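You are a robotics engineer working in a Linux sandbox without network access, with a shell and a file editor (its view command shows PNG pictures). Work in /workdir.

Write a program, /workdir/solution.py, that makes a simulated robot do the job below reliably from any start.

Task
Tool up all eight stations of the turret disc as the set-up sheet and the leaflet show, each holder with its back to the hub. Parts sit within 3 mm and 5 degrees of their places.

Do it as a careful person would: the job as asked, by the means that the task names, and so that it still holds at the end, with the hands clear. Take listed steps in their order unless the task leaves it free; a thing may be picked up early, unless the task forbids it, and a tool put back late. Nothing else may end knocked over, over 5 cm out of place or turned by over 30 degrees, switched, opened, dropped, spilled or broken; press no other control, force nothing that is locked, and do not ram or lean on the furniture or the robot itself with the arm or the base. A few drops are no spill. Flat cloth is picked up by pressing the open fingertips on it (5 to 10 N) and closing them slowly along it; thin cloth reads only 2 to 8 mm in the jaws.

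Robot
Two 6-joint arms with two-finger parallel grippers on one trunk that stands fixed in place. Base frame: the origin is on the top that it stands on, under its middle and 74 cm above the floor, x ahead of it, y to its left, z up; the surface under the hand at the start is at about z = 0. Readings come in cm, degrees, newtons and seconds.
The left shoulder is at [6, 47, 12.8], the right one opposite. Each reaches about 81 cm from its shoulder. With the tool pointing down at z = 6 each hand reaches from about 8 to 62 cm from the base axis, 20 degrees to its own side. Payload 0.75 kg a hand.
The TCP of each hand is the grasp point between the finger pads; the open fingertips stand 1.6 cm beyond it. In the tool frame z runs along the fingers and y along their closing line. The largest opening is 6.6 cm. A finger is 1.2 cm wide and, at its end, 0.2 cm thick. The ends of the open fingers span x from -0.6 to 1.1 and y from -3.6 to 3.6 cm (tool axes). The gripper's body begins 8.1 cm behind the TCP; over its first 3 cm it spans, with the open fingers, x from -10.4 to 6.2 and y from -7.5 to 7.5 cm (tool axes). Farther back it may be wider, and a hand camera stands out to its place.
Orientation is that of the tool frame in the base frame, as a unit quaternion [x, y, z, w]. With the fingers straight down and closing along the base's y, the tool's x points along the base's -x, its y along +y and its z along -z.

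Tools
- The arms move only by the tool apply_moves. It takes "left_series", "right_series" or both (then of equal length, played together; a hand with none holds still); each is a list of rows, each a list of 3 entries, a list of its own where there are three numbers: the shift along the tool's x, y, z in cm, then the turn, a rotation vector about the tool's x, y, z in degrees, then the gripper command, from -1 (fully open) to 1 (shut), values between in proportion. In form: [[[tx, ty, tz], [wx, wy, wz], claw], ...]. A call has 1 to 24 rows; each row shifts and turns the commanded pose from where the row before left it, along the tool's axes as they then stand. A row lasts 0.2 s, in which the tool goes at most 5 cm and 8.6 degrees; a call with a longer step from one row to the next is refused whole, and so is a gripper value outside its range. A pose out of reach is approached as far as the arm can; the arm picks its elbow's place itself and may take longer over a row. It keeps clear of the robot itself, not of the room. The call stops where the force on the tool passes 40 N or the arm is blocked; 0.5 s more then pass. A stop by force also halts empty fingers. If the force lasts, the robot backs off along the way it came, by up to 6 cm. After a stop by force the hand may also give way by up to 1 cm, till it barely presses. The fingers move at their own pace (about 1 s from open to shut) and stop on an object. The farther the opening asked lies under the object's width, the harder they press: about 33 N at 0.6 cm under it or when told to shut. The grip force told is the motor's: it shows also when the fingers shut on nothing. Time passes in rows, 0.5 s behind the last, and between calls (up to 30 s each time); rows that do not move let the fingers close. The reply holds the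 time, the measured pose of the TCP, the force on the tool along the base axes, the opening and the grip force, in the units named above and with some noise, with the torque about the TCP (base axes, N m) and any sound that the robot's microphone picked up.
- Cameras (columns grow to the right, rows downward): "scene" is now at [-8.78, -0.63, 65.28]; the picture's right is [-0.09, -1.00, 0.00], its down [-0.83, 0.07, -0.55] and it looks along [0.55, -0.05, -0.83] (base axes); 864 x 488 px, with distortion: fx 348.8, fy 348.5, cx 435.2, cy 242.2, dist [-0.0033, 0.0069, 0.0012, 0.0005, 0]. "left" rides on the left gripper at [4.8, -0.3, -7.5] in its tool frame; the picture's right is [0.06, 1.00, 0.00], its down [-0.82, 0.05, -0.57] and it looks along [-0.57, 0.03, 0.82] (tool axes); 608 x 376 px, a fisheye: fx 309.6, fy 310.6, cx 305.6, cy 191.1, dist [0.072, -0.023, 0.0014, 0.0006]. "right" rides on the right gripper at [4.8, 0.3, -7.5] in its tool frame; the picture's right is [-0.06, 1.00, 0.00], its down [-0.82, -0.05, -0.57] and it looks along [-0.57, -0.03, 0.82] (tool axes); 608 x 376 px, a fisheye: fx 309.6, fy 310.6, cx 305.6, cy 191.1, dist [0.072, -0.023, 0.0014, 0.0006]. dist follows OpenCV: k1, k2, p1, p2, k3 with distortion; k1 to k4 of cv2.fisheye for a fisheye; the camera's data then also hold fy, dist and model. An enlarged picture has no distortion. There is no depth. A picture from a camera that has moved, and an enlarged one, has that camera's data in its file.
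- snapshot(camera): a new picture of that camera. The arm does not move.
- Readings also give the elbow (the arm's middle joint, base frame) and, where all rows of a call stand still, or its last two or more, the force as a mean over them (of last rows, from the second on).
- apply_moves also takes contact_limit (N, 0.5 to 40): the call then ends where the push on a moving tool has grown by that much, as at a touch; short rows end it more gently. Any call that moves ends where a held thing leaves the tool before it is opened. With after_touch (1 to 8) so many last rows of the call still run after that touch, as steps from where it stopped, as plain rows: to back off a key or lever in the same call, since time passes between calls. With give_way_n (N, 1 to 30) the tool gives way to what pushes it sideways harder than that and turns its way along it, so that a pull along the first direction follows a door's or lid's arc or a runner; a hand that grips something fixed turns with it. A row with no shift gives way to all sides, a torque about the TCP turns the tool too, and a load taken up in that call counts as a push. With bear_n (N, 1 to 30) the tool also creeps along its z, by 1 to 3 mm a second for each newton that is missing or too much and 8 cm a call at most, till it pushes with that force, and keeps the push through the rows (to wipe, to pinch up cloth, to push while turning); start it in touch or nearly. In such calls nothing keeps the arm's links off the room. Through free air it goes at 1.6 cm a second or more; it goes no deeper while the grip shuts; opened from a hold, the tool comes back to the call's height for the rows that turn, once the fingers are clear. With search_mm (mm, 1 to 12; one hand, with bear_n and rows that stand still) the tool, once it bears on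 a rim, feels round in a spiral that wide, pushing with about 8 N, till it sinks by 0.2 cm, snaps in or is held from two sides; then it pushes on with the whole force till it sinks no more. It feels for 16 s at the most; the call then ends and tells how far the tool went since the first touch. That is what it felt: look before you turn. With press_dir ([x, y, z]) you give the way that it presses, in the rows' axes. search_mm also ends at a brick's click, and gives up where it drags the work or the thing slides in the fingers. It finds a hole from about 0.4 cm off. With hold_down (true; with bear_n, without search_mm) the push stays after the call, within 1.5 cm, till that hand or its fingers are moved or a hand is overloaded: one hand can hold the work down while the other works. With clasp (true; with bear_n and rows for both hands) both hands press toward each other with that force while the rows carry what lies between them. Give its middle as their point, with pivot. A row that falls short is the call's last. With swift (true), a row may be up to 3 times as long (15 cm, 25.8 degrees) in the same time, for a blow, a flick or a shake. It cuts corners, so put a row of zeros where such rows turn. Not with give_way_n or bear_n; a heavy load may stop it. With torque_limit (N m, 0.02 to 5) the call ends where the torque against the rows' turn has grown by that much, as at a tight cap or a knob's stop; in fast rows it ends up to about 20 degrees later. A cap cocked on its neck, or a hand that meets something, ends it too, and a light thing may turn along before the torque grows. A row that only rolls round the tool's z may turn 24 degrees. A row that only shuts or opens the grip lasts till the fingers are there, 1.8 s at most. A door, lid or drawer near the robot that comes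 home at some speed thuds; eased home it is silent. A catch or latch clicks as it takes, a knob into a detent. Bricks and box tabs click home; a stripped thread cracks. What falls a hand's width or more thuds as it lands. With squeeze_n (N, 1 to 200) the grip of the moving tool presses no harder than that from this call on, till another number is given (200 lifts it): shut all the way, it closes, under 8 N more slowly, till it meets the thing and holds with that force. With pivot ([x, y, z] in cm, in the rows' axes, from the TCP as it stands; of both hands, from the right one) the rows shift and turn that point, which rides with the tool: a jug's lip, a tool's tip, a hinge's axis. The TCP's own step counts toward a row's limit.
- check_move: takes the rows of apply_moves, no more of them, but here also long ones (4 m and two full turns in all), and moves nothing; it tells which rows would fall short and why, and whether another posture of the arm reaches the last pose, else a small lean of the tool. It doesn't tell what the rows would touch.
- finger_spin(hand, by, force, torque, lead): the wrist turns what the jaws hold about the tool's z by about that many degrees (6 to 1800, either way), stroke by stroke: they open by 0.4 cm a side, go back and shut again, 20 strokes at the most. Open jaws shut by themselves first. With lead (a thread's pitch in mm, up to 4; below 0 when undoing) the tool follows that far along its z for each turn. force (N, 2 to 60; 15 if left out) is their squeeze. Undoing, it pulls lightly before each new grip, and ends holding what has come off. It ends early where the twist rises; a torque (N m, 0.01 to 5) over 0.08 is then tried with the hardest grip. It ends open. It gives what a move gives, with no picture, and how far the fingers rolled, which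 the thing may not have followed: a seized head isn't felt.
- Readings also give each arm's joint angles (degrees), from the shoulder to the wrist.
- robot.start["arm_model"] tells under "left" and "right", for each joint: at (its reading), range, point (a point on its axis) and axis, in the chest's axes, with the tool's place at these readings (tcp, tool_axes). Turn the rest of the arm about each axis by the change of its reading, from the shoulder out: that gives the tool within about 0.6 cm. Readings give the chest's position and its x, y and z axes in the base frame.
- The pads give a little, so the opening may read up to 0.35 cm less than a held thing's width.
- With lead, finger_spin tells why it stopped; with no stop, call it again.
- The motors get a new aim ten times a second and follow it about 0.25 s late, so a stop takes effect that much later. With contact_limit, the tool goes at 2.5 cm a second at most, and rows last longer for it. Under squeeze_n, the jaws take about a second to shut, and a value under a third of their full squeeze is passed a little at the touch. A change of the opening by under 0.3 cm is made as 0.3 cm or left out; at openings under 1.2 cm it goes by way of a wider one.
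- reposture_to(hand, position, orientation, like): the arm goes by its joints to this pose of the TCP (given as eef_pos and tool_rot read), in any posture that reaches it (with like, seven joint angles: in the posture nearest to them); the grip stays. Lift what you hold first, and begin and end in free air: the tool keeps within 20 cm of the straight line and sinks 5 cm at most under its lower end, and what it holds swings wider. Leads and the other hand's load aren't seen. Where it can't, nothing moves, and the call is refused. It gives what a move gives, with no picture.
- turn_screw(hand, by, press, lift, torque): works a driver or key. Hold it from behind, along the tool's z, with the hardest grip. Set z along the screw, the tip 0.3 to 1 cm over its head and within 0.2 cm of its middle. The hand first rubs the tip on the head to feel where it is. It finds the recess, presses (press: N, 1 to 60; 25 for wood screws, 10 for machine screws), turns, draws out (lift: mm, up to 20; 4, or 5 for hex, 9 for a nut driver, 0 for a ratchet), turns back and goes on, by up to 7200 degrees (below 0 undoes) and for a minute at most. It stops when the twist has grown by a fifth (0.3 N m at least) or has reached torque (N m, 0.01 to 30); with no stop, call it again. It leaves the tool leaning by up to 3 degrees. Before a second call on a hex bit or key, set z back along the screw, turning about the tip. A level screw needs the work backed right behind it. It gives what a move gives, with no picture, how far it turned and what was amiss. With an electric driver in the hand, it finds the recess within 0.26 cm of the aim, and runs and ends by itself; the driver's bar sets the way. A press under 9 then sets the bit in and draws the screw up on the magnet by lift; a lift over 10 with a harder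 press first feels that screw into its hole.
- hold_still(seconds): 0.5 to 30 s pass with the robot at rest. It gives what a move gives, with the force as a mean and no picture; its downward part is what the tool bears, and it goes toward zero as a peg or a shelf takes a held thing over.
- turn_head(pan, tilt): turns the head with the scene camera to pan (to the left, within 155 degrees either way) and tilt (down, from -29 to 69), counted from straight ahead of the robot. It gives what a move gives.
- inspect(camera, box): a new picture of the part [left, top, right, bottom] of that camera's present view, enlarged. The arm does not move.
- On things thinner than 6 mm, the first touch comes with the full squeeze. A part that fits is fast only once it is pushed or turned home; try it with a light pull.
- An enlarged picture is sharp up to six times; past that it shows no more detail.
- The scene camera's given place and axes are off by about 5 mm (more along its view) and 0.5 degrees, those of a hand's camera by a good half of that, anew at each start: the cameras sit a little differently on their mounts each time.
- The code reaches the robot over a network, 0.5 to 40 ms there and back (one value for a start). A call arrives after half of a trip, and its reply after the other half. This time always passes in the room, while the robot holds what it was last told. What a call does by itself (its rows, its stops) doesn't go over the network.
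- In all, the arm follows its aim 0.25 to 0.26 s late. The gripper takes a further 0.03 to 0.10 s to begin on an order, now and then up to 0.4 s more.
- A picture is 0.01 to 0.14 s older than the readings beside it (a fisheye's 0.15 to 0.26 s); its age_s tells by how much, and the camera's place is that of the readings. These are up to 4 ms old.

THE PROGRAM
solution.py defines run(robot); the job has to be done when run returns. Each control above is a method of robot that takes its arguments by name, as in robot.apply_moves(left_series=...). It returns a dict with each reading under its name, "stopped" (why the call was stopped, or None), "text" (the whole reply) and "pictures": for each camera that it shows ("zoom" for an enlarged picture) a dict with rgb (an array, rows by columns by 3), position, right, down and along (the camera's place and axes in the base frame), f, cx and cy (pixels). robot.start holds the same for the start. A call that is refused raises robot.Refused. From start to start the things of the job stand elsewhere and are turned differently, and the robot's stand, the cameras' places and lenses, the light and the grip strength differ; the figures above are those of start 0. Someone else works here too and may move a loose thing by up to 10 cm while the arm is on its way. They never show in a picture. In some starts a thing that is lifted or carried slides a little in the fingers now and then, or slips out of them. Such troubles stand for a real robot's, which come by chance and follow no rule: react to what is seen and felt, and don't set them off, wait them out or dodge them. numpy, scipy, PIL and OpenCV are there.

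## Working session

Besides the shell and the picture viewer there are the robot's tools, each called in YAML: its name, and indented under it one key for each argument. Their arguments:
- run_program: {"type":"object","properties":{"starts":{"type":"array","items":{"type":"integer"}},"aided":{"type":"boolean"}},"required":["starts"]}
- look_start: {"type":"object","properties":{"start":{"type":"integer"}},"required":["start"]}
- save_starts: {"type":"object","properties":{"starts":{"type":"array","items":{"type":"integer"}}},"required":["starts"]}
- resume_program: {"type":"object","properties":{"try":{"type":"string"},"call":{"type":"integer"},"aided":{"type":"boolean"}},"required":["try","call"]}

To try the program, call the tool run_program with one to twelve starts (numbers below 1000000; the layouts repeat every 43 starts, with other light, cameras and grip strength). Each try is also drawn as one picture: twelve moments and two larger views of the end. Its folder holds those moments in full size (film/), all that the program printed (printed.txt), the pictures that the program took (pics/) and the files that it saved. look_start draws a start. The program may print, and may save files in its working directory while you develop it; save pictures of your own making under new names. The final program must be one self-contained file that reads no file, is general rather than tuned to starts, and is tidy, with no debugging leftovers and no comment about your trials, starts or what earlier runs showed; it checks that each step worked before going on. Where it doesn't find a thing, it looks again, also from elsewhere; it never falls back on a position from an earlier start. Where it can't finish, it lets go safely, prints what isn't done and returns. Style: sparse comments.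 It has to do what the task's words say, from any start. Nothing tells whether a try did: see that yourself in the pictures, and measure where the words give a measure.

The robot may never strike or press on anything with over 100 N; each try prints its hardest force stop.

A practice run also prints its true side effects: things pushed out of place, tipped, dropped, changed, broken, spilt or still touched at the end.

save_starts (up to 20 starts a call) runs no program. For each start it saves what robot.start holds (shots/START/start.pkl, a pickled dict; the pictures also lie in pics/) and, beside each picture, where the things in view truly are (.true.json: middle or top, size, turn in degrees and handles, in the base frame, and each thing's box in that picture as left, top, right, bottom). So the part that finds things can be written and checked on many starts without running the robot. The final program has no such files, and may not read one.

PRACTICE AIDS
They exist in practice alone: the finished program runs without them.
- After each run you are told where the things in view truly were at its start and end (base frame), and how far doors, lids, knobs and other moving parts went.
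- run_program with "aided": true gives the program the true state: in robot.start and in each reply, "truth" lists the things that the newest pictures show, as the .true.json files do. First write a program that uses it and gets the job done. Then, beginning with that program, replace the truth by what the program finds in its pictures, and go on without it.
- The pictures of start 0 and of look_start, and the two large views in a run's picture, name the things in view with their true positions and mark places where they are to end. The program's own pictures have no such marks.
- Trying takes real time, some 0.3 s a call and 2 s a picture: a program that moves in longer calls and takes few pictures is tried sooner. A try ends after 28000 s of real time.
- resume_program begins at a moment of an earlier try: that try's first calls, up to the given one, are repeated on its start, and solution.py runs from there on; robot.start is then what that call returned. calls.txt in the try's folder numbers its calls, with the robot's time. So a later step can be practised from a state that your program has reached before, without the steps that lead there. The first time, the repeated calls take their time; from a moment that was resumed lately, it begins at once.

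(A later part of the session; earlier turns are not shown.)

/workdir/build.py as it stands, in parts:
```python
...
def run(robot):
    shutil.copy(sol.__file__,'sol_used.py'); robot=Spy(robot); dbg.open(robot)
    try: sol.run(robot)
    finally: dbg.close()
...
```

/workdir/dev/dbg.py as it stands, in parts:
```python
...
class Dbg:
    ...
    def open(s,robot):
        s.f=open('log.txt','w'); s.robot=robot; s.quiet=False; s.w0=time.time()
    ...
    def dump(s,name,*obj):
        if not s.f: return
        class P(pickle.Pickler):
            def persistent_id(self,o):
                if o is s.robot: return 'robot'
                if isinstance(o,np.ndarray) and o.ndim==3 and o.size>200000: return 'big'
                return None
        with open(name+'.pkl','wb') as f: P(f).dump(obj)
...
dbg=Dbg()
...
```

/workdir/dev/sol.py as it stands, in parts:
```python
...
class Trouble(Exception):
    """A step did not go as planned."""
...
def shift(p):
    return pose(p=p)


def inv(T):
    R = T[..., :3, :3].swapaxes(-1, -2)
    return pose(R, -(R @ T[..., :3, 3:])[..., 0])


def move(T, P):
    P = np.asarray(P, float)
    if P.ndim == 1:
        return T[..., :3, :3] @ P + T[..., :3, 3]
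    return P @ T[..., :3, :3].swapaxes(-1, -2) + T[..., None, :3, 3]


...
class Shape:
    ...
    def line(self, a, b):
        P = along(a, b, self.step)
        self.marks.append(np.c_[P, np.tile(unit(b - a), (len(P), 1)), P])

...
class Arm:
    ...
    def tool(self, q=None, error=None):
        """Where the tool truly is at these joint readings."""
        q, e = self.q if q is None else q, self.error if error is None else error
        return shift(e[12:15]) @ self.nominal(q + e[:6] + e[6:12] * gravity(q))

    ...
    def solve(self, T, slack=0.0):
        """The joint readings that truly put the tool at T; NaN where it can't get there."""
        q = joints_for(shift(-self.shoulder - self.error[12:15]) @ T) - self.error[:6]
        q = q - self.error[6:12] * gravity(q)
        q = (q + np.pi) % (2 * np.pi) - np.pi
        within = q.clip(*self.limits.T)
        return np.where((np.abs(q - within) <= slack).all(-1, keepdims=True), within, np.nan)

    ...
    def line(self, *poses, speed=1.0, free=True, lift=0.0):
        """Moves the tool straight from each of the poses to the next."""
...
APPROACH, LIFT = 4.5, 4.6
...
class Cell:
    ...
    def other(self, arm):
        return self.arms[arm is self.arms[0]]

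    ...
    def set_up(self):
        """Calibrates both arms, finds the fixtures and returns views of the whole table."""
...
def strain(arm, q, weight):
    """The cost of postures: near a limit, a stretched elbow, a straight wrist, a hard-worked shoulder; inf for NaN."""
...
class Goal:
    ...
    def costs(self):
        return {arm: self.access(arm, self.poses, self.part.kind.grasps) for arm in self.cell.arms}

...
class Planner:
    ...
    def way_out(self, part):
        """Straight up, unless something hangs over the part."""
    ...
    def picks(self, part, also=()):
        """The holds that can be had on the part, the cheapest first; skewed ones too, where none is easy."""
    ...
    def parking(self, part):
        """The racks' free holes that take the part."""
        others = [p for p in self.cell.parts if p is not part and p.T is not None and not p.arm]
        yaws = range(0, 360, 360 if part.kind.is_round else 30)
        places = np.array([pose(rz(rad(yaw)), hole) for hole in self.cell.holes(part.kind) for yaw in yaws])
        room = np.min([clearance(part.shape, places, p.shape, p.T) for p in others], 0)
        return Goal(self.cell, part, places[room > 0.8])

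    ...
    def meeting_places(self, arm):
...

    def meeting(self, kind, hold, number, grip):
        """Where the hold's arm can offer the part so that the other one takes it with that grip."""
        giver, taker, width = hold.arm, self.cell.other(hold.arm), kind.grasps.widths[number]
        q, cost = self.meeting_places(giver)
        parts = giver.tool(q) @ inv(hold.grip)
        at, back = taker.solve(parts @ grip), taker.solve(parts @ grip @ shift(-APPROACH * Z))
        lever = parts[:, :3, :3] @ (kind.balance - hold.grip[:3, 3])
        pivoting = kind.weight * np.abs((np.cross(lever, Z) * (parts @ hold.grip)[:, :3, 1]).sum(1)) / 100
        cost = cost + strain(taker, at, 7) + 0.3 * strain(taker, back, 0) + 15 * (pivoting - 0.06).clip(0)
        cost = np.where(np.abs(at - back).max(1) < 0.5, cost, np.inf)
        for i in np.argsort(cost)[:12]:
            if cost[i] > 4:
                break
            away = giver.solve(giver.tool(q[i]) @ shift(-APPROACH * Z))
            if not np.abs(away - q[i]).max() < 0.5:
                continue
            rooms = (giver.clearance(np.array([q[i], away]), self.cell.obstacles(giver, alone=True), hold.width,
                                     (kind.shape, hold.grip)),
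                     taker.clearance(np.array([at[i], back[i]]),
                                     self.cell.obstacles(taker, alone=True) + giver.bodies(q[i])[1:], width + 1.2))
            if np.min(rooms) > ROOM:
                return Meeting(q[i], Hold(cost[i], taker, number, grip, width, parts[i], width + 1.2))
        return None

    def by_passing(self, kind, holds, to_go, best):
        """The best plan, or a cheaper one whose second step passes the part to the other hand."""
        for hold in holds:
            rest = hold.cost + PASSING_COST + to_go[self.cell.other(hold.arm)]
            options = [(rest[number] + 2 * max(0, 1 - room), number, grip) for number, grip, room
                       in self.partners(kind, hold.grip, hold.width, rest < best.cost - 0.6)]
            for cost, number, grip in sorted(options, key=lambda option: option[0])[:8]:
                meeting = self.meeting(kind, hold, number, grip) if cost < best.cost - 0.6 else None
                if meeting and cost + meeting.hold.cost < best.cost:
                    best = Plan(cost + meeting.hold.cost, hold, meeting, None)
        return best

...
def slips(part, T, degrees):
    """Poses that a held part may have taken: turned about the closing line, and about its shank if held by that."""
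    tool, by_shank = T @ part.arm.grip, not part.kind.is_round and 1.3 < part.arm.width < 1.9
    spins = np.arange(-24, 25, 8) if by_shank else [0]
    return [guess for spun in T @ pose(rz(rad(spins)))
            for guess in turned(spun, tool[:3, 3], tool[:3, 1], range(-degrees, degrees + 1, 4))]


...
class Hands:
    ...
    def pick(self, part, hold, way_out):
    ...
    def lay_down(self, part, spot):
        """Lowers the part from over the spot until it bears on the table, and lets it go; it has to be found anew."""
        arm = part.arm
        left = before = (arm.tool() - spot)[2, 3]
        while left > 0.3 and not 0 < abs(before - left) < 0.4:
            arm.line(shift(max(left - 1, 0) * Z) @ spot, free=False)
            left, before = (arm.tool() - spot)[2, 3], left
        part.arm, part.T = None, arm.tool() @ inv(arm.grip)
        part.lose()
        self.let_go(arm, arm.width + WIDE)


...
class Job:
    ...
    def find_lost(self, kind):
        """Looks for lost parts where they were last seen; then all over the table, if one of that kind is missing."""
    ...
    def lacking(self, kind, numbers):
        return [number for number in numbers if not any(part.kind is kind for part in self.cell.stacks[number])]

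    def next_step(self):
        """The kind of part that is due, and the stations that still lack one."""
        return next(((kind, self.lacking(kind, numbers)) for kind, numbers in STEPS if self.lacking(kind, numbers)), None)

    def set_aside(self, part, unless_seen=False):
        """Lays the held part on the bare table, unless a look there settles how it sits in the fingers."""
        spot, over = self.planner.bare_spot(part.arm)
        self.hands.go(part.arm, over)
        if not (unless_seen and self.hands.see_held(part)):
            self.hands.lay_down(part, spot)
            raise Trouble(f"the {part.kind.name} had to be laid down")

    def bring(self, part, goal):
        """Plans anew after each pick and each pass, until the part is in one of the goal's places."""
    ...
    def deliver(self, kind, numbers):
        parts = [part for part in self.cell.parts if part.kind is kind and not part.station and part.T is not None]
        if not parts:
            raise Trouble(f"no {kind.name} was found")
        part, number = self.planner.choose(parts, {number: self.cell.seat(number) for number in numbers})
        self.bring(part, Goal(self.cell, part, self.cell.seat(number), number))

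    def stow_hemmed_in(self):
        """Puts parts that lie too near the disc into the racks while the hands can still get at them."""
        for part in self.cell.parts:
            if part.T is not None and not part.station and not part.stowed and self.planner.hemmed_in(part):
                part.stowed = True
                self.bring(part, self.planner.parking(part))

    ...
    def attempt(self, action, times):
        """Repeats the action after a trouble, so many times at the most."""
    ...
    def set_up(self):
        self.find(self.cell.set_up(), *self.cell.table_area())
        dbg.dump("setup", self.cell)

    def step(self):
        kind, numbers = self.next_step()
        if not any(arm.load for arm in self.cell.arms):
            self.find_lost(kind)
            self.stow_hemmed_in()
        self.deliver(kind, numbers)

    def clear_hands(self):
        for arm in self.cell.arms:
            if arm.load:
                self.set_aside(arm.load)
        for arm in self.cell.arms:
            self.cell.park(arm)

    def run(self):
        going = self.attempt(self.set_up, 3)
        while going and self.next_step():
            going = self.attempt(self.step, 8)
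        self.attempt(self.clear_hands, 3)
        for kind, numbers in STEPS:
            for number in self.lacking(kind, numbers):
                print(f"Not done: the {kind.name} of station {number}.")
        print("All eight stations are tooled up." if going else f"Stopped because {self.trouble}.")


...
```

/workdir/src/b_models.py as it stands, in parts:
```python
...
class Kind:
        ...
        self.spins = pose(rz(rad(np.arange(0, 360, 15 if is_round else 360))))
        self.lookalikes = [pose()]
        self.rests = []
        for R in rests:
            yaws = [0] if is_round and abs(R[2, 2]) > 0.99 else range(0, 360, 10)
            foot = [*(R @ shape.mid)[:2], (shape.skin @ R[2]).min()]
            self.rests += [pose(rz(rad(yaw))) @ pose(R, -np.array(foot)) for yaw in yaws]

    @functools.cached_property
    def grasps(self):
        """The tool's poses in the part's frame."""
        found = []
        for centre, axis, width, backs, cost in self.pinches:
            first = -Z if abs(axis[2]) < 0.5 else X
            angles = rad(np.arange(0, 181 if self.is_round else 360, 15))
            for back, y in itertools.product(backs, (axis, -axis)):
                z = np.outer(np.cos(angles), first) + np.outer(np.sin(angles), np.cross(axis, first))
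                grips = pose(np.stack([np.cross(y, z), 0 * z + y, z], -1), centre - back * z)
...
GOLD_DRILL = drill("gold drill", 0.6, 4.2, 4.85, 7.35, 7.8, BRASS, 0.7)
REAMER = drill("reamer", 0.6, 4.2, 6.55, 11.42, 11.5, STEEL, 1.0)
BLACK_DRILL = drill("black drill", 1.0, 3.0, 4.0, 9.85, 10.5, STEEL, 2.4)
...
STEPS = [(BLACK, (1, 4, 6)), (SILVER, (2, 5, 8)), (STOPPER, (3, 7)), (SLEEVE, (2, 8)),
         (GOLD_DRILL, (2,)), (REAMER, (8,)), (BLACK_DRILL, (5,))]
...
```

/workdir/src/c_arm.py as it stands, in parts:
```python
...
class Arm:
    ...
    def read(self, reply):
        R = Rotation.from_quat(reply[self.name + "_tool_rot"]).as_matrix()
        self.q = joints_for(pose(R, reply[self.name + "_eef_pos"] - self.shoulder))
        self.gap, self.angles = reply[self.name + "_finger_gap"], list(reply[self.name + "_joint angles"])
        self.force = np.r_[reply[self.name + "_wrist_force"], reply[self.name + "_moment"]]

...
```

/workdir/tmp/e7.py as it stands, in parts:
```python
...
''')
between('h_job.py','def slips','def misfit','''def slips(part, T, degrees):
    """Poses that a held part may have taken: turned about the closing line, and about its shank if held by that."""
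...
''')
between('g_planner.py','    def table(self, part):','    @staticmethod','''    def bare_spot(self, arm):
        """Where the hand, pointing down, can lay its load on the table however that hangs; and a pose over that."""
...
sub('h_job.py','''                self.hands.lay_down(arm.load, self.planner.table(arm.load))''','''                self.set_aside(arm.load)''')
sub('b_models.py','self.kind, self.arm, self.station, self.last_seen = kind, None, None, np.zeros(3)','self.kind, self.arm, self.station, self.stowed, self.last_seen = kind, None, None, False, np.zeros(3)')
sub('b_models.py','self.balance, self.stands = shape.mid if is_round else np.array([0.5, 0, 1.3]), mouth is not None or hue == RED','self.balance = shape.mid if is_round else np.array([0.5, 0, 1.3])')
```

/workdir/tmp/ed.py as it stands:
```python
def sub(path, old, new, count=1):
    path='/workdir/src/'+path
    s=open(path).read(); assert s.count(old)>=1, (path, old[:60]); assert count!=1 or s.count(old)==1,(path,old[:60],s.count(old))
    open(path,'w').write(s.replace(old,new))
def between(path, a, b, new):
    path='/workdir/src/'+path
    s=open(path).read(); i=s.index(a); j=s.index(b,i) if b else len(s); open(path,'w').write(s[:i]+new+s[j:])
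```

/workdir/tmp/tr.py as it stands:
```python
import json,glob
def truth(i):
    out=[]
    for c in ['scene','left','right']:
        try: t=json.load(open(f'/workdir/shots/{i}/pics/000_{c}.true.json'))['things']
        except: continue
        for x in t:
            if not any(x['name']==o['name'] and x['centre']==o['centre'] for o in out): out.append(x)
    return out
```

```bash
cd /workdir/tmp; cat > e8.py <<'EOF'
from ed import *
between('h_job.py','        left = before = (arm.tool() - spot)','        part.arm, part.T = None, arm.tool()','''        for _ in range(20):
            left = (arm.tool() - spot)[2, 3]
            arm.line(shift(max(left - 1, 0) * Z) @ spot, free=False)
            if (arm.tool() - spot)[2, 3] > left - 0.4:
                break
''')
between('h_job.py','    def step(self):','    def clear_hands','''    def step(self):
        kind, numbers = self.next_step()
        for part in self.cell.parts:
            if part.arm and part.kind is not kind:
                self.bring(part, self.planner.parking(part))
        if not any(part.arm for part in self.cell.parts):
            self.find_lost(kind)
            self.stow_hemmed_in()
        self.deliver(kind, numbers)

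''')
between('h_job.py','        self.attempt(self.clear_hands, 3)','\x00' and None,'''        outcome = "All eight stations are tooled up." if going else f"Stopped because {self.trouble}."
        self.attempt(self.clear_hands, 3)
        for kind, numbers in STEPS:
            for number in self.lacking(kind, numbers):
                print(f"Not done: the {kind.name} of station {number}.")
        print(outcome)
''')
between('g_planner.py','    def meeting(self, kind','        cost = np.where(np.abs(at - back)','''    def offers(self, kind, hold):
        """Postures in which the hold's arm may offer the part, the part's poses there, and the costs.

        Its weight is not to turn the part in the fingers, there or on the way.
        """
        arm = hold.arm
        q, cost = self.meeting_places(arm)
        start = arm.q if hold.T is None else arm.solve(hold.T @ hold.grip @ hold.skew)
        tools = arm.tool(start + np.linspace(0, 1, 5)[:, None, None] * (q - start))
        torque = kind.weight / 100 * np.abs(np.cross(move(inv(hold.grip), kind.balance), tools[..., 2, :3])[..., 1])
        excess = (torque[-1] - 0.06).clip(0) + (torque.max(0) - torque[0].clip(0.06)).clip(0)
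        return q, tools[-1] @ inv(hold.grip), cost + (30 if kind.is_by_shank(hold.width) else 10) * excess

    def meeting(self, kind, hold, offers, number, grip):
        """The best of the offers for the other arm to take the part with that grip."""
        giver, taker, width = hold.arm, self.cell.other(hold.arm), kind.grasps.widths[number]
        q, parts, cost = offers
        at, back = taker.solve(parts @ grip), taker.solve(parts @ grip @ shift(-APPROACH * Z))
        cost = cost + strain(taker, at, 7) + 0.3 * strain(taker, back, 0)
''')
sub('g_planner.py','''            for cost, number, grip in sorted(options, key=lambda option: option[0])[:8]:
                meeting = self.meeting(kind, hold, number, grip) if''','''            offers = options and self.offers(kind, hold)
            for cost, number, grip in sorted(options, key=lambda option: option[0])[:8]:
                meeting = self.meeting(kind, hold, offers, number, grip) if''')
sub('b_models.py','''    @functools.cached_property
    def grasps''','''    def is_by_shank(self, width):
        return not self.is_round and 1.3 < width < 1.9

    @functools.cached_property
    def grasps''')
sub('h_job.py','''    tool, by_shank = T @ part.arm.grip, not part.kind.is_round and 1.3 < part.arm.width < 1.9
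    spins = np.arange(-24, 25, 8) if by_shank else [0]
''','''    tool = T @ part.arm.grip
    spins = np.arange(-24, 25, 8) if part.kind.is_by_shank(part.arm.width) else [0]
''')
EOF
python3 e8.py; cd ..; python3 build.py; cat > dev/exp1.py <<'EOF'
from sol import *
def run(robot):
    cv2.setNumThreads(1)
    job=Job(robot); job.set_up(); cell=job.cell
    for kind in (GOLD_DRILL,BLACK_DRILL,REAMER):
        part=next(p for p in cell.parts if p.kind is kind)
        def down():
            for _ in range(2):
                if not part.arm: job.hands.pick(part,job.planner.picks(part)[0],job.planner.way_out(part))
            job.set_aside(part)
        job.attempt(down,1)
        def up():
            if not part.arm: job.find_lost(kind); dbg.dump('after_'+kind.name.split()[0],cell)
            if part.T is None: raise Trouble('none')
            job.bring(part,job.planner.parking(part))
        job.attempt(up,2)
        job.attempt(job.clear_hands,2)
EOF
sed -i 's/try: sol.run(robot)/try:\n        import exp1; exp1.run(robot)/' solution.py; cat solution.py; cd dev; OPENBLAS_NUM_THREADS=1 python3 t_plan.py 9
```

```text
import os,sys,shutil; os.environ['OPENBLAS_NUM_THREADS']='1'; sys.path.insert(0,'/workdir/dev')
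import sol
from dbg import dbg,Spy
def run(robot):
    shutil.copy(sol.__file__,'sol_used.py'); robot=Spy(robot); dbg.open(robot)
    try:
        import exp1; exp1.run(robot)
    finally: dbg.close()
9 [32.  5.] 30s 6:1 1:8(l4.4>r3.6) 4:9(l3.0>r1.2) | 8:1 5:2 2:3 | 3:2 7:4 | 2:2 8:3 | 2:1 | 8:2 | 5:1 |
```

```bash
cd /workdir; python3 - <<'EOF'
s=open('solution.py').read()
s=s.replace("        import exp1; exp1.run(robot)","        import exp1; print(os.getcwd()); (exp1 if os.getcwd().split('start')[-1] in('17','6') else sol).run(robot)")
open('solution.py','w').write(s)
EOF
grep -l "workdir" runs/*/printed.txt | head -3
```

```text
runs/006_start0/printed.txt
runs/008_start0/printed.txt
runs/010_start0/printed.txt
```

run_program:
  starts: [17,6,9,3,19,31]
  aided: true

```text
start 17: the program ran to its end; ended at 573 s after 422 calls; force stops 0; side effects: none; picture: runs/029_start17/film.png
truly, at the start (base frame, cm): black turning holder middle [14.3, 10.6, 1.8], turned 105.0 degrees; black turning holder middle [30.0, 28.0, 3.6], turned -90.0 degrees; black turning holder middle [44.6, 34.3, 3.8], turned -172.0 degrees; silver boring holder middle [10.1, 22.3, 3.3], turned -139.0 degrees; silver boring holder middle [30.0, 39.1, 3.9], turned -90.0 degrees; silver boring holder middle [37.0, 39.1, 3.9], turned -90.0 degrees; red station stopper middle [40.3, -24.3, 2.4], turned -91.0 degrees; red station stopper middle [15.6, -14.0, 2.4], turned -5.0 degrees; brass sleeve middle [42.6, -12.4, 1.9], turned -118.0 degrees; brass sleeve middle [43.8, -29.5, 1.9], turned -130.0 degrees; gold spot drill middle [25.5, -29.0, 4.3], turned -90.0 degrees; long reamer middle [32.5, -29.0, 6.2], turned -90.0 degrees; thick black drill middle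 [32.5, -35.0, 5.7], turned -90.0 degrees; set-up sheet middle [59.5, -16.2, 13.3], turned -88.0 degrees; leaflet middle [57.3, 31.1, 13.3], turned -91.0 degrees; masking tape middle [63.0, -51.0, 1.3], turned -90.0 degrees
truly, at the end (base frame, cm): black turning holder middle [14.3, 10.6, 1.8], turned 105.0 degrees; black turning holder middle [30.0, 28.0, 3.6], turned -90.0 degrees; black turning holder middle [44.6, 34.3, 3.8], turned -172.0 degrees; silver boring holder middle [10.1, 22.3, 3.3], turned -139.0 degrees; silver boring holder middle [30.0, 39.1, 3.9], turned -90.0 degrees; silver boring holder middle [37.0, 39.1, 3.9], turned -90.0 degrees; red station stopper middle [40.3, -24.3, 2.4], turned -91.0 degrees; red station stopper middle [15.6, -14.0, 2.4], turned -5.0 degrees; brass sleeve middle [42.6, -12.4, 1.9], turned -118.0 degrees; brass sleeve middle [43.8, -29.5, 1.9], turned -130.0 degrees; gold spot drill middle [25.5, -29.0, 4.3], turned -97.0 degrees; long reamer middle [32.5, -29.0, 6.2], turned -90.0 degrees; thick black drill middle [32.5, -34.9, 5.7], turned -145.0 degrees; leaflet middle [57.3, 31.1, 13.3], turned -91.0 degrees
/workdir/runs/029_start17

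start 6: the program ran to its end; ended at 614 s after 454 calls; force stops 0; side effects: none; picture: runs/029_start6/film.png
truly, at the start (base frame, cm): black turning holder middle [20.3, 30.2, 1.8], turned 39.0 degrees; black turning holder middle [35.0, 13.0, 3.6], turned -90.0 degrees; black turning holder middle [52.6, 9.8, 3.8], turned 163.0 degrees; silver boring holder middle [15.8, 25.6, 3.3], turned 158.0 degrees; silver boring holder middle [35.0, 24.1, 3.9], turned -90.0 degrees; silver boring holder middle [49.9, 22.4, 3.3], turned 170.0 degrees; red station stopper middle [25.3, -46.5, 2.4], turned -43.0 degrees; red station stopper middle [49.4, -22.3, 2.4], turned 102.0 degrees; brass sleeve middle [20.1, -19.9, 1.9], turned -85.0 degrees; brass sleeve middle [48.7, -37.4, 1.9], turned 54.0 degrees; gold spot drill middle [30.5, -44.0, 4.3], turned -90.0 degrees; long reamer middle [37.5, -44.0, 6.2], turned -90.0 degrees; thick black drill middle [37.5, -50.0, 5.7], turned -90.0 degrees; set-up sheet middle [65.6, -32.0, 13.3], turned -87.0 degrees; leaflet middle [65.3, 19.7, 13.3], turned -90.0 degrees
truly, at the end (base frame, cm): black turning holder middle [20.3, 30.2, 1.8], turned 39.0 degrees; black turning holder middle [35.0, 13.0, 3.6], turned -90.0 degrees; black turning holder middle [52.6, 9.8, 3.8], turned 163.0 degrees; silver boring holder middle [15.8, 25.6, 3.3], turned 158.0 degrees; silver boring holder middle [35.0, 24.1, 3.9], turned -90.0 degrees; silver boring holder middle [49.9, 22.4, 3.3], turned 170.0 degrees; red station stopper middle [25.3, -46.5, 2.4], turned -43.0 degrees; red station stopper middle [49.4, -22.3, 2.4], turned 102.0 degrees; brass sleeve middle [20.1, -19.9, 1.9], turned -85.0 degrees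; brass sleeve middle [48.7, -37.4, 1.9], turned 54.0 degrees; gold spot drill middle [30.5, -44.1, 4.3], turned -33.0 degrees; long reamer middle [37.5, -44.0, 6.2], turned -90.0 degrees; thick black drill middle [37.4, -50.1, 5.7], turned 161.0 degrees
/workdir/runs/029_start6

start 9: the program ran to its end; ended at 920 s after 758 calls; force stops 0; side effects: none; picture: runs/029_start9/film.png
truly, at the start (base frame, cm): black turning holder middle [14.8, 21.0, 1.8], turned -56.0 degrees; black turning holder middle [30.0, 28.0, 3.6], turned -90.0 degrees; black turning holder middle [45.9, 34.8, 1.8], turned 61.0 degrees; silver boring holder middle [7.8, 26.4, 3.3], turned 112.0 degrees; silver boring holder middle [30.0, 39.1, 3.9], turned -90.0 degrees; silver boring holder middle [44.6, 19.7, 3.3], turned 176.0 degrees; red station stopper middle [41.9, -9.6, 2.4], turned 73.0 degrees; red station stopper middle [5.7, -30.4, 2.4], turned -168.0 degrees; brass sleeve middle [20.4, -15.3, 1.9], turned 29.0 degrees; brass sleeve middle [41.1, -30.1, 1.9], turned -96.0 degrees; gold spot drill middle [25.5, -29.0, 4.3], turned -90.0 degrees; long reamer middle [32.5, -29.0, 6.2], turned -90.0 degrees; thick black drill middle [32.5, -35.0, 5.7], turned -90.0 degrees; set-up sheet middle [58.4, -21.7, 13.3], turned -89.0 degrees; leaflet middle [61.7, 33.4, 13.3], turned -91.0 degrees
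truly, at the end (base frame, cm): black turning holder middle [40.1, -3.0, 7.0], turned -45.0 degrees; black turning holder middle [40.1, 13.0, 7.0], turned 45.0 degrees; black turning holder middle [20.6, 5.0, 7.0], turned 180.0 degrees; silver boring holder middle [25.0, 11.9, 7.3], turned 134.0 degrees; silver boring holder middle [41.8, 5.0, 7.3], turned 0.0 degrees; silver boring holder middle [25.1, -1.9, 7.3], turned -135.0 degrees; red station stopper middle [32.0, -4.4, 6.4], turned 57.0 degrees; red station stopper middle [32.0, 14.4, 6.4], turned 95.0 degrees; brass sleeve middle [25.1, -1.9, 9.9], turned 178.0 degrees; brass sleeve middle [25.1, 11.8, 9.9], turned -106.0 degrees; gold spot drill middle [25.1, -1.9, 11.5], turned 91.0 degrees; long reamer middle [25.1, 11.8, 13.4], turned 76.0 degrees; thick black drill middle [41.7, 5.0, 12.9], turned -89.0 degrees; leaflet middle [61.7, 33.4, 13.3], turned -91.0 degrees
/workdir/runs/029_start9
All eight stations are tooled up.

start 3: the program ran to its end; ended at 974 s after 763 calls; force stops 0; side effects: none; picture: runs/029_start3/film.png
truly, at the start (base frame, cm): black turning holder middle [11.5, 14.3, 1.8], turned 152.0 degrees; black turning holder middle [35.0, 18.0, 3.6], turned -90.0 degrees; black turning holder middle [38.0, 42.6, 1.3], turned 67.0 degrees; silver boring holder middle [28.0, 29.1, 3.9], turned -90.0 degrees; silver boring holder middle [35.0, 29.1, 3.9], turned -90.0 degrees; silver boring holder middle [42.0, 29.1, 3.9], turned -90.0 degrees; red station stopper middle [49.3, -32.9, 2.4], turned 135.0 degrees; red station stopper middle [35.6, -51.4, 2.4], turned 83.0 degrees; brass sleeve middle [17.0, -37.2, 1.9], turned 60.0 degrees; brass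 sleeve middle [16.0, -15.7, 1.9], turned 69.0 degrees; gold spot drill middle [30.5, -39.0, 4.3], turned -90.0 degrees; long reamer middle [37.5, -39.0, 6.2], turned -90.0 degrees; thick black drill middle [37.5, -45.0, 5.7], turned -90.0 degrees; set-up sheet middle [65.6, -26.8, 13.3], turned -95.0 degrees
truly, at the end (base frame, cm): black turning holder middle [45.0, -13.1, 7.0], turned -45.0 degrees; black turning holder middle [25.6, -5.0, 7.0], turned -180.0 degrees; black turning holder middle [45.1, 3.0, 7.0], turned 45.0 degrees; silver boring holder middle [30.1, 1.9, 7.3], turned 135.0 degrees; silver boring holder middle [30.1, -11.9, 7.3], turned -135.0 degrees; silver boring holder middle [46.8, -5.0, 7.3], turned -1.0 degrees; red station stopper middle [37.0, -14.4, 6.4], turned 44.0 degrees; red station stopper middle [37.0, 4.4, 6.4], turned 65.0 degrees; brass sleeve middle [30.1, 1.8, 9.9], turned 47.0 degrees; brass sleeve middle [30.2, -11.9, 9.9], turned 26.0 degrees; gold spot drill middle [30.2, -11.9, 11.5], turned 75.0 degrees; long reamer middle [37.5, -39.0, 6.2], turned -90.0 degrees; thick black drill middle [37.5, -45.0, 5.7], turned -90.0 degrees
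/workdir/runs/029_start3
Not done: the reamer of station 8.
Not done: the black drill of station 5.
Stopped because the right arm finds no way.

start 19: the program ran to its end; ended at 565 s after 379 calls; force stops 0; side effects: none; picture: runs/029_start19/film.png
truly, at the start (base frame, cm): black turning holder middle [13.1, 13.8, 1.8], turned 77.0 degrees; black turning holder middle [30.0, 33.0, 3.6], turned -90.0 degrees; black turning holder middle [47.1, 41.6, 3.8], turned -150.0 degrees; silver boring holder middle [5.7, 33.1, 3.3], turned 1.0 degrees; silver boring holder middle [30.0, 44.1, 3.9], turned -90.0 degrees; silver boring holder middle [44.3, 34.5, 3.3], turned 158.0 degrees; red station stopper middle [17.2, -13.8, 2.4], turned 120.0 degrees; red station stopper middle [21.0, -29.7, 2.4], turned -131.0 degrees; brass sleeve middle [8.1, -0.2, 1.9], turned 148.0 degrees; brass sleeve middle [42.9, -22.8, 1.9], turned 67.0 degrees; gold spot drill middle [25.5, -24.0, 4.3], turned -90.0 degrees; long reamer middle [32.5, -24.0, 6.2], turned -90.0 degrees; thick black drill middle [32.5, -30.0, 5.7], turned -90.0 degrees; set-up sheet middle [62.0, -14.0, 13.3], turned -90.0 degrees
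truly, at the end (base frame, cm): black turning holder middle [13.5, 12.2, 1.8], turned 74.0 degrees; black turning holder middle [20.6, 10.0, 7.0], turned -180.0 degrees; black turning holder middle [40.1, 18.0, 7.0], turned 45.0 degrees; silver boring holder middle [5.7, 33.1, 3.3], turned 1.0 degrees; silver boring holder middle [30.0, 44.1, 3.9], turned -90.0 degrees; silver boring holder middle [44.3, 34.5, 3.3], turned 158.0 degrees; red station stopper middle [17.2, -13.8, 2.4], turned 120.0 degrees; red station stopper middle [21.0, -29.7, 2.4], turned -131.0 degrees; brass sleeve middle [8.1, -0.2, 1.9], turned 148.0 degrees; brass sleeve middle [42.9, -22.8, 1.9], turned 67.0 degrees; gold spot drill middle [25.5, -24.0, 4.3], turned -90.0 degrees; long reamer middle [32.5, -24.0, 6.2], turned -90.0 degrees; thick black drill middle [32.5, -30.0, 5.7], turned -90.0 degrees; leaflet middle [61.0, 33.1, 13.3], turned -86.0 degrees
/workdir/runs/029_start19
Not done: the black holder of station 4.
Not done: the silver holder of station 2.
Not done: the silver holder of station 5.
Not done: the silver holder of station 8.
Not done: the red stopper of station 3.
Not done: the red stopper of station 7.
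Not done: the brass sleeve of station 2.
Not done: the brass sleeve of station 8.
Not done: the gold drill of station 2.
Not done: the reamer of station 8.
Not done: the black drill of station 5.
Stopped because something is in the way of the left hand.

start 31: the program ran to its end; ended at 875 s after 695 calls; force stops 0; side effects: none; picture: runs/029_start31/film.png
truly, at the start (base frame, cm): black turning holder middle [5.4, 30.4, 1.8], turned -101.0 degrees; black turning holder middle [30.0, 23.0, 3.6], turned -90.0 degrees; black turning holder middle [33.2, 15.8, 1.3], turned 167.0 degrees; silver boring holder middle [23.0, 34.1, 3.9], turned -90.0 degrees; silver boring holder middle [30.0, 34.1, 3.9], turned -90.0 degrees; silver boring holder middle [45.5, 23.5, 3.3], turned -156.0 degrees; red station stopper middle [16.0, -16.1, 2.4], turned -33.0 degrees; red station stopper middle [17.2, -35.3, 2.4], turned -58.0 degrees; brass sleeve middle [17.7, -8.0, 1.9], turned -42.0 degrees; brass sleeve middle [42.1, -40.6, 1.9], turned -74.0 degrees; gold spot drill middle [25.5, -34.0, 4.3], turned -90.0 degrees; long reamer middle [32.5, -34.0, 6.2], turned -90.0 degrees; thick black drill middle [32.5, -40.0, 5.7], turned -90.0 degrees; set-up sheet middle [57.6, -23.3, 13.3], turned -91.0 degrees; leaflet middle [60.6, 22.8, 13.3], turned -92.0 degrees
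truly, at the end (base frame, cm): black turning holder middle [20.6, 0.0, 7.0], turned 180.0 degrees; black turning holder middle [40.0, 8.1, 7.0], turned 45.0 degrees; black turning holder middle [40.0, -8.1, 7.0], turned -45.0 degrees; silver boring holder middle [41.8, 0.0, 7.3], turned 0.0 degrees; silver boring holder middle [25.1, -6.9, 7.3], turned -135.0 degrees; silver boring holder middle [25.1, 6.9, 7.3], turned 135.0 degrees; red station stopper middle [32.0, 9.4, 6.4], turned -63.0 degrees; red station stopper middle [32.0, -9.4, 6.4], turned 152.0 degrees; brass sleeve middle [25.2, -6.9, 9.9], turned 50.0 degrees; brass sleeve middle [25.2, 6.9, 9.9], turned -59.0 degrees; gold spot drill middle [25.2, -6.9, 11.5], turned -120.0 degrees; long reamer middle [32.5, -34.0, 6.2], turned -90.0 degrees; thick black drill middle [32.5, -40.0, 5.7], turned -90.0 degrees
/workdir/runs/029_start31
Not done: the reamer of station 8.
Not done: the black drill of station 5.
Stopped because the right arm finds no way.
```

```bash
cd /workdir; python3 - <<'EOF'
import sys,os; sys.path.insert(0,'tmp')
from tr import truth
for n in sorted(map(int,os.listdir('shots'))):
    o=[(x['name'],x['centre'],x.get('size')) for x in truth(n) if x['name'].split()[0] not in('black','silver','red','brass','gold','long','thick','set-up','leaflet')]
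    if o: print(n,o)
EOF
tmp/lg 029_start3 '' 150 | tail -22; echo; tmp/lg 029_start19 '' 150 | tail -32
```

```text
15 [('masking tape', [68.0, -51.0, 1.3], [11.2, 11.2, 2.5])]
17 [('masking tape', [63.0, -51.0, 1.3], [11.2, 11.2, 2.5])]
24 [('masking tape', [68.0, -56.0, 1.3], [11.2, 11.2, 2.5])]
36 [('masking tape', [68.0, -56.0, 1.3], [11.2, 11.2, 2.5])]
50 [('masking tape', [68.0, -56.0, 1.3], [11.2, 11.2, 2.5])]
86 [('masking tape', [63.0, -61.0, 1.3], [11.2, 11.2, 2.5])]
[917 c744 p129] TROUBLE the right arm finds no way
[923 c746 p129] PLAN reamer 8 at [36.7 -39.2 6.1], ln 0, yaw 0 cost 0.9 right w1.2 lean15 c0.4
[923 c746 p129] no way right True [51. 24. 67. 10. 100. -141.] [25. -5. 118. -14. 65. 94.]
[923 c746 p129] TROUBLE the right arm finds no way
[929 c748 p129] PLAN reamer 8 at [36.7 -39.2 6.1], ln 0, yaw 0 cost 0.9 right w1.2 lean15 c0.4
[929 c748 p129] no way right True [51. 24. 67. 10. 100. -141.] [25. -2. 115. -14. 70. 108.]
[929 c748 p129] TROUBLE the right arm finds no way
[935 c750 p129] PLAN reamer 8 at [36.7 -39.2 6.1], ln 0, yaw 0 cost 0.9 right w1.2 lean15 c0.4
[935 c750 p129] no way right True [51. 24. 67. 10. 100. -141.] [24. 1. 111. -12. 74. 121.]
[935 c750 p129] TROUBLE the right arm finds no way
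[941 c752 p129] PLAN reamer 8 at [36.7 -39.2 6.1], ln 0, yaw 0 cost 0.9 right w1.2 lean15 c0.4
[941 c752 p129] no way right True [51. 23. 67. 10. 100. -141.] [23. 3. 108. -10. 77. 134.]
[941 c752 p129] TROUBLE the right arm finds no way
[948 c754 p129] PLAN reamer 8 at [36.7 -39.2 6.1], ln 0, yaw 0 cost 0.9 right w1.2 lean15 c0.4
[948 c754 p129] no way right True [51. 24. 67. 10. 100. -141.] [21. 5. 105. -8. 80. 146.]
[948 c754 p129] TROUBLE the right arm finds no way
[954 c756 p129] PLAN reamer 8 at [36.7 -39.2 6.1], ln 0, yaw 0 cost 0.9 right w1.2 lean15 c0.4
[954 c756 p129] no way right True [51. 23. 67. 10. 100. -141.] [19. 7. 103. -5. 82. 158.]
[954 c756 p129] TROUBLE the right arm finds no way
[960 c758 p129] PLAN reamer 8 at [36.7 -39.2 6.1], ln 0, yaw 0 cost 0.9 right w1.2 lean15 c0.4
[960 c758 p129] no way right True [51. 23. 67. 10. 100. -141.] [2. -5. 118. 18. 66. -92.]
[960 c758 p129] TROUBLE the right arm finds no way

[328 c232 p50] grip 3.56 3.58 [-0.09 -0.02 -0.02] [0.14 0.08 -0.13] d[0. -0.07 0.11][0. 0.3 -0.] [-1.1 5.2 1.3 0.09 -0.23 0.09]
[338 c241 p51] see held 0.72 155 d[0.01 0.01 -0.09][-0.6 -0.1 -0.1] 59.9 true black [12.7, -4.5, 11.6] y101.0 t59
[338 c241 p51] PLAN BLK 6 at [12.9 -4.6 11.3], ln 60, yaw 101 cost 0.8 left
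[343 c244 p52] see held 0.75 155 d[-0.02 -0. 0.02][0.1 -0.1 0.2] 0.0 true black [40.0, 18.7, 11.6] y45.0 t1
[356 c257 p53] push (0, 0) -0.15
[356 c258 p54] see held 0.72 146 d[-0.01 0. 0.][0. -0.1 -0.] 0.2 true black [40.1, 18.0, 7.1] y45.0 t1
[356 c259 p55] in hole 0.17 0.3
[361 c265 p56] seat 0.72 167 d[-0.03 -0.03 -0.15][0. -0. -0.1] true black [40.1, 18.0, 7.0] y45.0 t0
[361 c265 p56] PLAN BLK 4 at [13.4 13.6 1.7], ln 91, yaw 77 cost 15.5 left w4.4 lean1 c5.5 > right w3.0 lean80 c0.1
[373 c269 p57] see loose 0.65 225 35.8 d[0.04 0.2 -0.11][-1.1 -0.4 0.] true black [13.1, 13.8, 1.8] y77.0 t90
[378 c275 p57] TROUBLE something is in the way of the left hand
[382 c278 p57] PLAN BLK 4 at [13.5 13.8 1.6], ln 90, yaw 77 cost 15.9 left w4.4 lean0 c5.6 > right w3.0 lean86 c0.5
[397 c283 p58] see loose 0.71 191 32.4 d[-0.05 -0.1 -0.02][0.3 0.7 -0.1] true black [13.2, 13.7, 1.8] y77.0 t90
[403 c289 p58] TROUBLE something is in the way of the left hand
[407 c292 p58] PLAN BLK 4 at [13.4 13.7 1.6], ln 91, yaw 77 cost 16.0 left w4.4 lean1 c6.1 > right w3.0 lean80 c0.1
[422 c297 p59] see loose 0.66 175 30.8 d[0.07 -0.19 0.][-0.4 -1.1 -0.8] true black [13.2, 13.5, 1.8] y76.0 t90
[428 c303 p59] TROUBLE something is in the way of the left hand
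[432 c306 p59] PLAN BLK 4 at [13.5 13.5 1.6], ln 90, yaw 77 cost 16.5 left w4.4 lean1 c6.2 > right w3.0 lean86 c0.5
[447 c311 p60] see loose 0.67 224 34.6 d[-0.04 -0.19 0.01][0.2 1.1 -0.1] true black [13.2, 13.3, 1.8] y76.0 t90
[453 c317 p60] TROUBLE something is in the way of the left hand
[457 c320 p60] PLAN BLK 4 at [13.5 13.4 1.6], ln 91, yaw 76 cost 19.5 left w4.4 lean1 c9.5 > right w3.0 lean80 c0.1
[472 c325 p61] see loose 0.66 180 30.6 d[0.09 -0.19 -0.][-0.2 -1.1 -0.5] true black [13.3, 13.1, 1.8] y76.0 t90
[478 c331 p61] TROUBLE something is in the way of the left hand
[482 c334 p61] PLAN BLK 4 at [13.6 13.2 1.6], ln 90, yaw 76 cost 19.9 left w4.4 lean1 c9.6 > right w3.0 lean86 c0.5
[497 c339 p62] see loose 0.67 225 34.8 d[-0.05 -0.24 -0.01][0.2 1.1 0.] true black [13.3, 12.9, 1.8] y76.0 t90
[503 c345 p62] TROUBLE something is in the way of the left hand
[507 c348 p62] PLAN BLK 4 at [13.5 12.9 1.5], ln 91, yaw 76 cost 23.0 left w4.4 lean1 c13.0 > right w3.0 lean80 c0.1
[522 c353 p63] see loose 0.67 177 30.6 d[0.14 -0.24 -0.02][-0.1 -1. -0.7] true black [13.4, 12.6, 1.8] y75.0 t90
[528 c359 p63] TROUBLE something is in the way of the left hand
[532 c362 p63] PLAN BLK 4 at [13.7 12.7 1.5], ln 90, yaw 75 cost 24.2 left w4.4 lean1 c13.8 > right w3.0 lean86 c0.5
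[547 c367 p64] see loose 0.66 205 32.5 d[-0.05 -0.33 0.03][0.3 1. -0.5] true black [13.4, 12.3, 1.8] y74.0 t90
[553 c373 p64] TROUBLE something is in the way of the left hand
```

```bash
cd /workdir; tmp/lg 029_start17 'PLAN\|TROUBLE\|STOP\|push\|  seat\|grip\|in hole\|see [lho][oef][olf]\|no way\|no line\|found\|match.*\(drill\|reamer\)' 150 | awk '/grip/{f=1} f' | cut -c1-150 | head -70
```

```text
[212 c131 p35] grip 1.2 1.09 [-0.04 0.03 0.07] [-0.1 -0.21 -0.21] d[-0. -0.03 -0.12][0. -0. 0.2] [1.3 1.6 3.9 -0.19 0.17 -0.04]
[219 c138 p36] see held 0.46 33 d[-0.06 -0.01 -0.02][0.2 -0.1 0.] 0.8 true gold [25.6, -29.0, 9.1] y-90.0 t0
[219 c138 p36] see held 0.49 35 d[-0.65 -0.15 1.22][-0.7 3.2 -0.2] 4.1 true gold [25.6, -29.0, 9.1] y-90.0 t0
[239 c154 p36] TROUBLE the gold drill had to be laid down
[254 c169 p40] match gold drill [14.72 -27.02] 3 15.5 at [12.9 -28.7 0.6], ln 85, yaw -8
[254 c169 p40] found gold drill 16 at [12.9 -28.7 0.6], ln 85, yaw -8
[254 c169 p40] PLAN gold drill None at [12.9 -28.7 0.6], ln 85, yaw -8 cost 10.4 right w1.2 lean12 c2.4 > left w1.2 lean64 c0.2
[260 c173 p41] see loose 0.35 107 7.2 d[-0.19 0.14 0.06][-0.2 0.2 2.2] true gold [12.6, -28.8, 0.6] y134.0 t90
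[268 c180 p41] grip 1.2 1.09 [0.08 -0.06 0.11] [-0.06 0.38 -0.18] d[-0. -0.14 -0.09][-0.1 0.5 0.2] [0.2 1.5 3.5 -0.17 0.03 0.02]
[270 c182 p42] see held 0.45 80 d[-0. 0.01 -0.22][-0.1 0.1 0.1] 85.7 true gold [12.7, -28.7, 5.2] y135.0 t90
[270 c182 p42] see held 0.56 81 d[-0.09 0.01 0.08][-0.1 7.2 0.1] 92.7 true gold [12.7, -28.7, 5.2] y135.0 t90
[270 c182 p42] PLAN gold drill None at [12.9 -28.4 5.1], ln 93, yaw -46 cost 7.9 right > left w1.2 lean39 c0.1
[279 c188 p43] see held 0.7 81 d[0. -0. -0.][0. -0.2 0.1] 111.9 true gold [22.0, -3.8, 11.5] y-93.0 t109
[285 c192 p44] see offered 0.73 75 d[0.07 -0.07 0.13][-2.7 -0.3 -0.] true gold [22.0, -3.8, 11.5] y-93.0 t109
[292 c199 p44] grip 1.2 1.09 [-0.09 -0.03 -0.01] [-0.17 0.04 0.22] d[0.02 0.02 -0.09][-0.1 0. -0.] [-2.4 7.4 0.6 0.09 0.18 -0.01]
[303 c208 p45] see held 0.59 72 d[-0.01 0.02 0.02][0.1 -0. -0.1] 109.2 true gold [22.0, -3.8, 11.6] y-94.0 t109
[303 c208 p45] PLAN gold drill None at [22.4 -3.9 11.6], ln 109, yaw -177 cost 3.5 left > right w1.2 lean78 c0.2
[309 c213 p46] see held 0.66 72 d[-0.01 0.01 0.][0. 0. -0.] 88.9 true gold [14.4, 2.4, 14.7] y19.0 t89
[317 c218 p47] see offered 0.55 85 d[0.18 0.1 -0.11][-0.2 -0.1 -0.2] true gold [14.5, 2.4, 14.8] y19.0 t89
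[324 c225 p47] grip 1.2 1.09 [0.03 -0.1 0.03] [0.13 0.01 0.12] d[0.01 0.07 0.16][0. 0.2 0.1] [-2. -2.2 -0.3 -0.02 0.02 -0.17]
[338 c235 p48] see held 0.65 66 d[-0.14 0.01 0.04][-0. 0.1 -0.] 88.8 true gold [14.4, 2.3, 14.9] y19.0 t89
[338 c235 p48] PLAN gold drill None at [14.9 2.4 14.8], ln 89, yaw -164 cost 0.2 right PARK
[346 c239 p49] see held 0.67 66 d[-0.02 0.01 0.01][-0.1 -0.1 0.] 0.1 true gold [25.2, -29.2, 10.1] y-96.0 t0
[360 c253 p50] push (0, 0) -0.05
[360 c254 p51] see held 0.66 28 d[-0.04 0.02 -0.1][-0.1 -0. 0.] 0.2 true gold [25.6, -28.9, 4.3] y-97.0 t1
[360 c255 p52] in hole 0.09 0.3
[366 c261 p53] seat 0.54 76 d[0.02 0. -0.04][0.1 0.1 0.] true gold [25.5, -29.0, 4.3] y-97.0 t0
[378 c267 p54] see loose 0.51 61 10.8 d[-0.05 0.08 0.][0.1 0. 0.] true thick [32.5, -35.0, 5.7] y-90.0 t0
[386 c274 p54] grip 2.0 1.79 [0.04 -0.09 0.05] [-0.04 0.11 -0.3] d[-0.08 0.06 -0.06][0.2 -0.2 0.3] [2.2 -1.7 6.4 -0.09 0.2 0.04]
[392 c281 p55] see held 0.5 91 d[0.01 -0. -0.08][-0.1 0.6 -0.1] 0.6 true thick [32.5, -35.0, 10.4] y-90.0 t0
[406 c292 p55] TROUBLE the black drill had to be laid down
[419 c310 p60] match black drill [42.35 -36.5] 3 41.3 at [42.1 -39.3 0.6], ln 92, yaw -92
[419 c310 p60] match black drill [41.65 -40.] 3 39.0 at [42.1 -39.3 0.5], ln 92, yaw -98
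[419 c310 p60] match black drill [40.95 -43.5] 3 25.0 at [41.9 -40.4 1.8], ln 110, yaw 90
[419 c310 p60] match black drill [31.15 -39.3] 3 13.4 at [31.5 -38.4 1.], ln 90, yaw -180
[419 c310 p60] match black drill [27.65 -39.3] 3 17.3 at [30. -39.3 4.1], ln 88, yaw -180
[419 c310 p60] found black drill 41 at [42.1 -39.3 0.6], ln 92, yaw -92
[419 c310 p60] PLAN black drill None at [42.1 -39.3 0.6], ln 92, yaw -92 cost 10.1 right w2.0 lean2 c2.1 > left w2.0 lean64 c0.3
[433 c315 p61] see loose 0.49 152 27.1 d[0.01 -0.03 -0.04][-0.6 0. 0.6] true thick [41.9, -39.1, 1.0] y173.0 t90
[440 c322 p61] grip 2.0 1.82 [-0.14 -0.21 -0.09] [0.03 -0.15 0.08] d[0.23 0.13 0.08][-0. -0. -0.1] [-3.8 -0.1 0.8 0.04 -0.04 -0.02]
[443 c324 p62] see held 0.53 116 d[-0.01 0.04 -0.07][-0.1 0.1 0.6] 92.9 true thick [42.3, -39.2, 5.8] y172.0 t91
[443 c324 p62] PLAN black drill None at [42.4 -39.4 5.4], ln 93, yaw -4 cost 8.0 right > left w2.0 lean65 c0.3
[454 c330 p63] see held 0.58 115 d[-0.01 -0.02 -0.04][0.2 0.1 0.2] 110.6 true thick [12.8, -9.5, 14.7] y-8.0 t110
[463 c335 p64] see offered 0.58 115 d[0.11 -0.29 0.16][-0.2 -0.3 0.9] true thick [12.8, -9.5, 14.7] y-8.0 t110
[470 c342 p64] grip 2.0 1.9 [-0. -0. 0.01] [-0.19 -0.02 0.09] d[0.02 -0.04 0.01][-0.2 -0.1 -0.] [-2.1 8.7 0.4 -0.05 0.02 0.08]
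[483 c352 p65] see held 0.53 110 d[-0.06 0.02 -0.01][0.3 -0. -0.1] 110.6 true thick [12.7, -9.5, 14.9] y-8.0 t110
[483 c352 p65] PLAN black drill None at [13. -9.5 14.8], ln 111, yaw -144 cost 3.8 left > right w2.0 lean83 c0.6
[488 c357 p66] see held 0.59 111 d[-0. 0. -0.01][-0. 0. 0.] 79.9 true thick [16.7, -4.6, 21.8] y-2.0 t80
[488 c357 p66] no way right True [-10. -38. 105. -0. 75. 0.] [47. -10. 137. 103. 60. 152.]
[488 c357 p66] TROUBLE the right arm finds no way
[491 c361 p67] see held 0.59 111 d[0. 0. -0.][0. 0. -0.] 79.9 true thick [16.7, -4.6, 21.8] y-2.0 t80
[491 c361 p67] PLAN black drill None at [17. -4.6 22.], ln 80, yaw 49 cost 3.8 left > right w2.0 lean75 c0.6
[495 c366 p68] see held 0.59 111 d[0. 0. -0.][-0. 0. -0.] 80.4 true thick [16.6, -4.6, 21.6] y-2.0 t81
[504 c371 p69] see offered 0.44 134 d[-0.01 0.11 -0.13][0.2 0.2 1.1] true thick [16.6, -4.6, 21.7] y-2.0 t81
[512 c378 p69] grip 2.0 1.82 [-0.01 0.03 -0.01] [0.11 -0.16 0.14] d[0.03 0. 0.][0.1 0.1 0.2] [-2.7 -5.7 0.6 -0.04 0.09 0.01]
[527 c388 p70] see held 0.47 125 d[0. 0.03 -0.07][-0.3 0.3 0.] 80.6 true thick [16.6, -4.6, 21.8] y-2.0 t81
[527 c388 p70] PLAN black drill None at [17. -4.5 21.7], ln 81, yaw 47 cost 0.3 right PARK
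[537 c392 p71] see held 0.55 127 d[0. -0.02 0.05][0.4 0.4 -0.1] 0.7 true thick [32.2, -35.2, 10.1] y-145.0 t1
[550 c406 p72] push (0, 0) 0.01
[550 c407 p73] see held 0.63 80 d[-0.03 -0.01 0.02][0.1 0.1 -0.] 0.2 true thick [32.5, -35.0, 5.7] y-145.0 t1
[550 c408 p74] in hole 0.15 0.2
[556 c414 p75] seat 0.44 123 d[-0.02 0.01 0.09][-0.4 -0.3 0.] true thick [32.5, -34.9, 5.7] y-145.0 t0
[560 c416 p75] no way right True [-11. -38. 105. 0. 75. -0.] [29. 8. 105. 6. 81. 26.]
[560 c416 p75] TROUBLE the right arm finds no way
[564 c418 p75] PLAN reamer None at [32.7 -29. 6.1], ln 0, yaw 0 cost 0.5 right w1.2 lean15 c0.3 PARK
[564 c418 p75] no way right True [-10. -38. 105. 0. 75. -0.] [39. 8. 104. -7. 82. 159.]
[564 c418 p75] TROUBLE the right arm finds no way
[569 c420 p75] PLAN reamer None at [32.7 -29. 6.1], ln 0, yaw 0 cost 0.5 right w1.2 lean15 c0.3 PARK
[569 c420 p75] no way right True [-10. -38. 105. -0. 76. 0.] [41. 7. 106. -10. 80. 147.]
[569 c420 p75] TROUBLE the right arm finds no way
```

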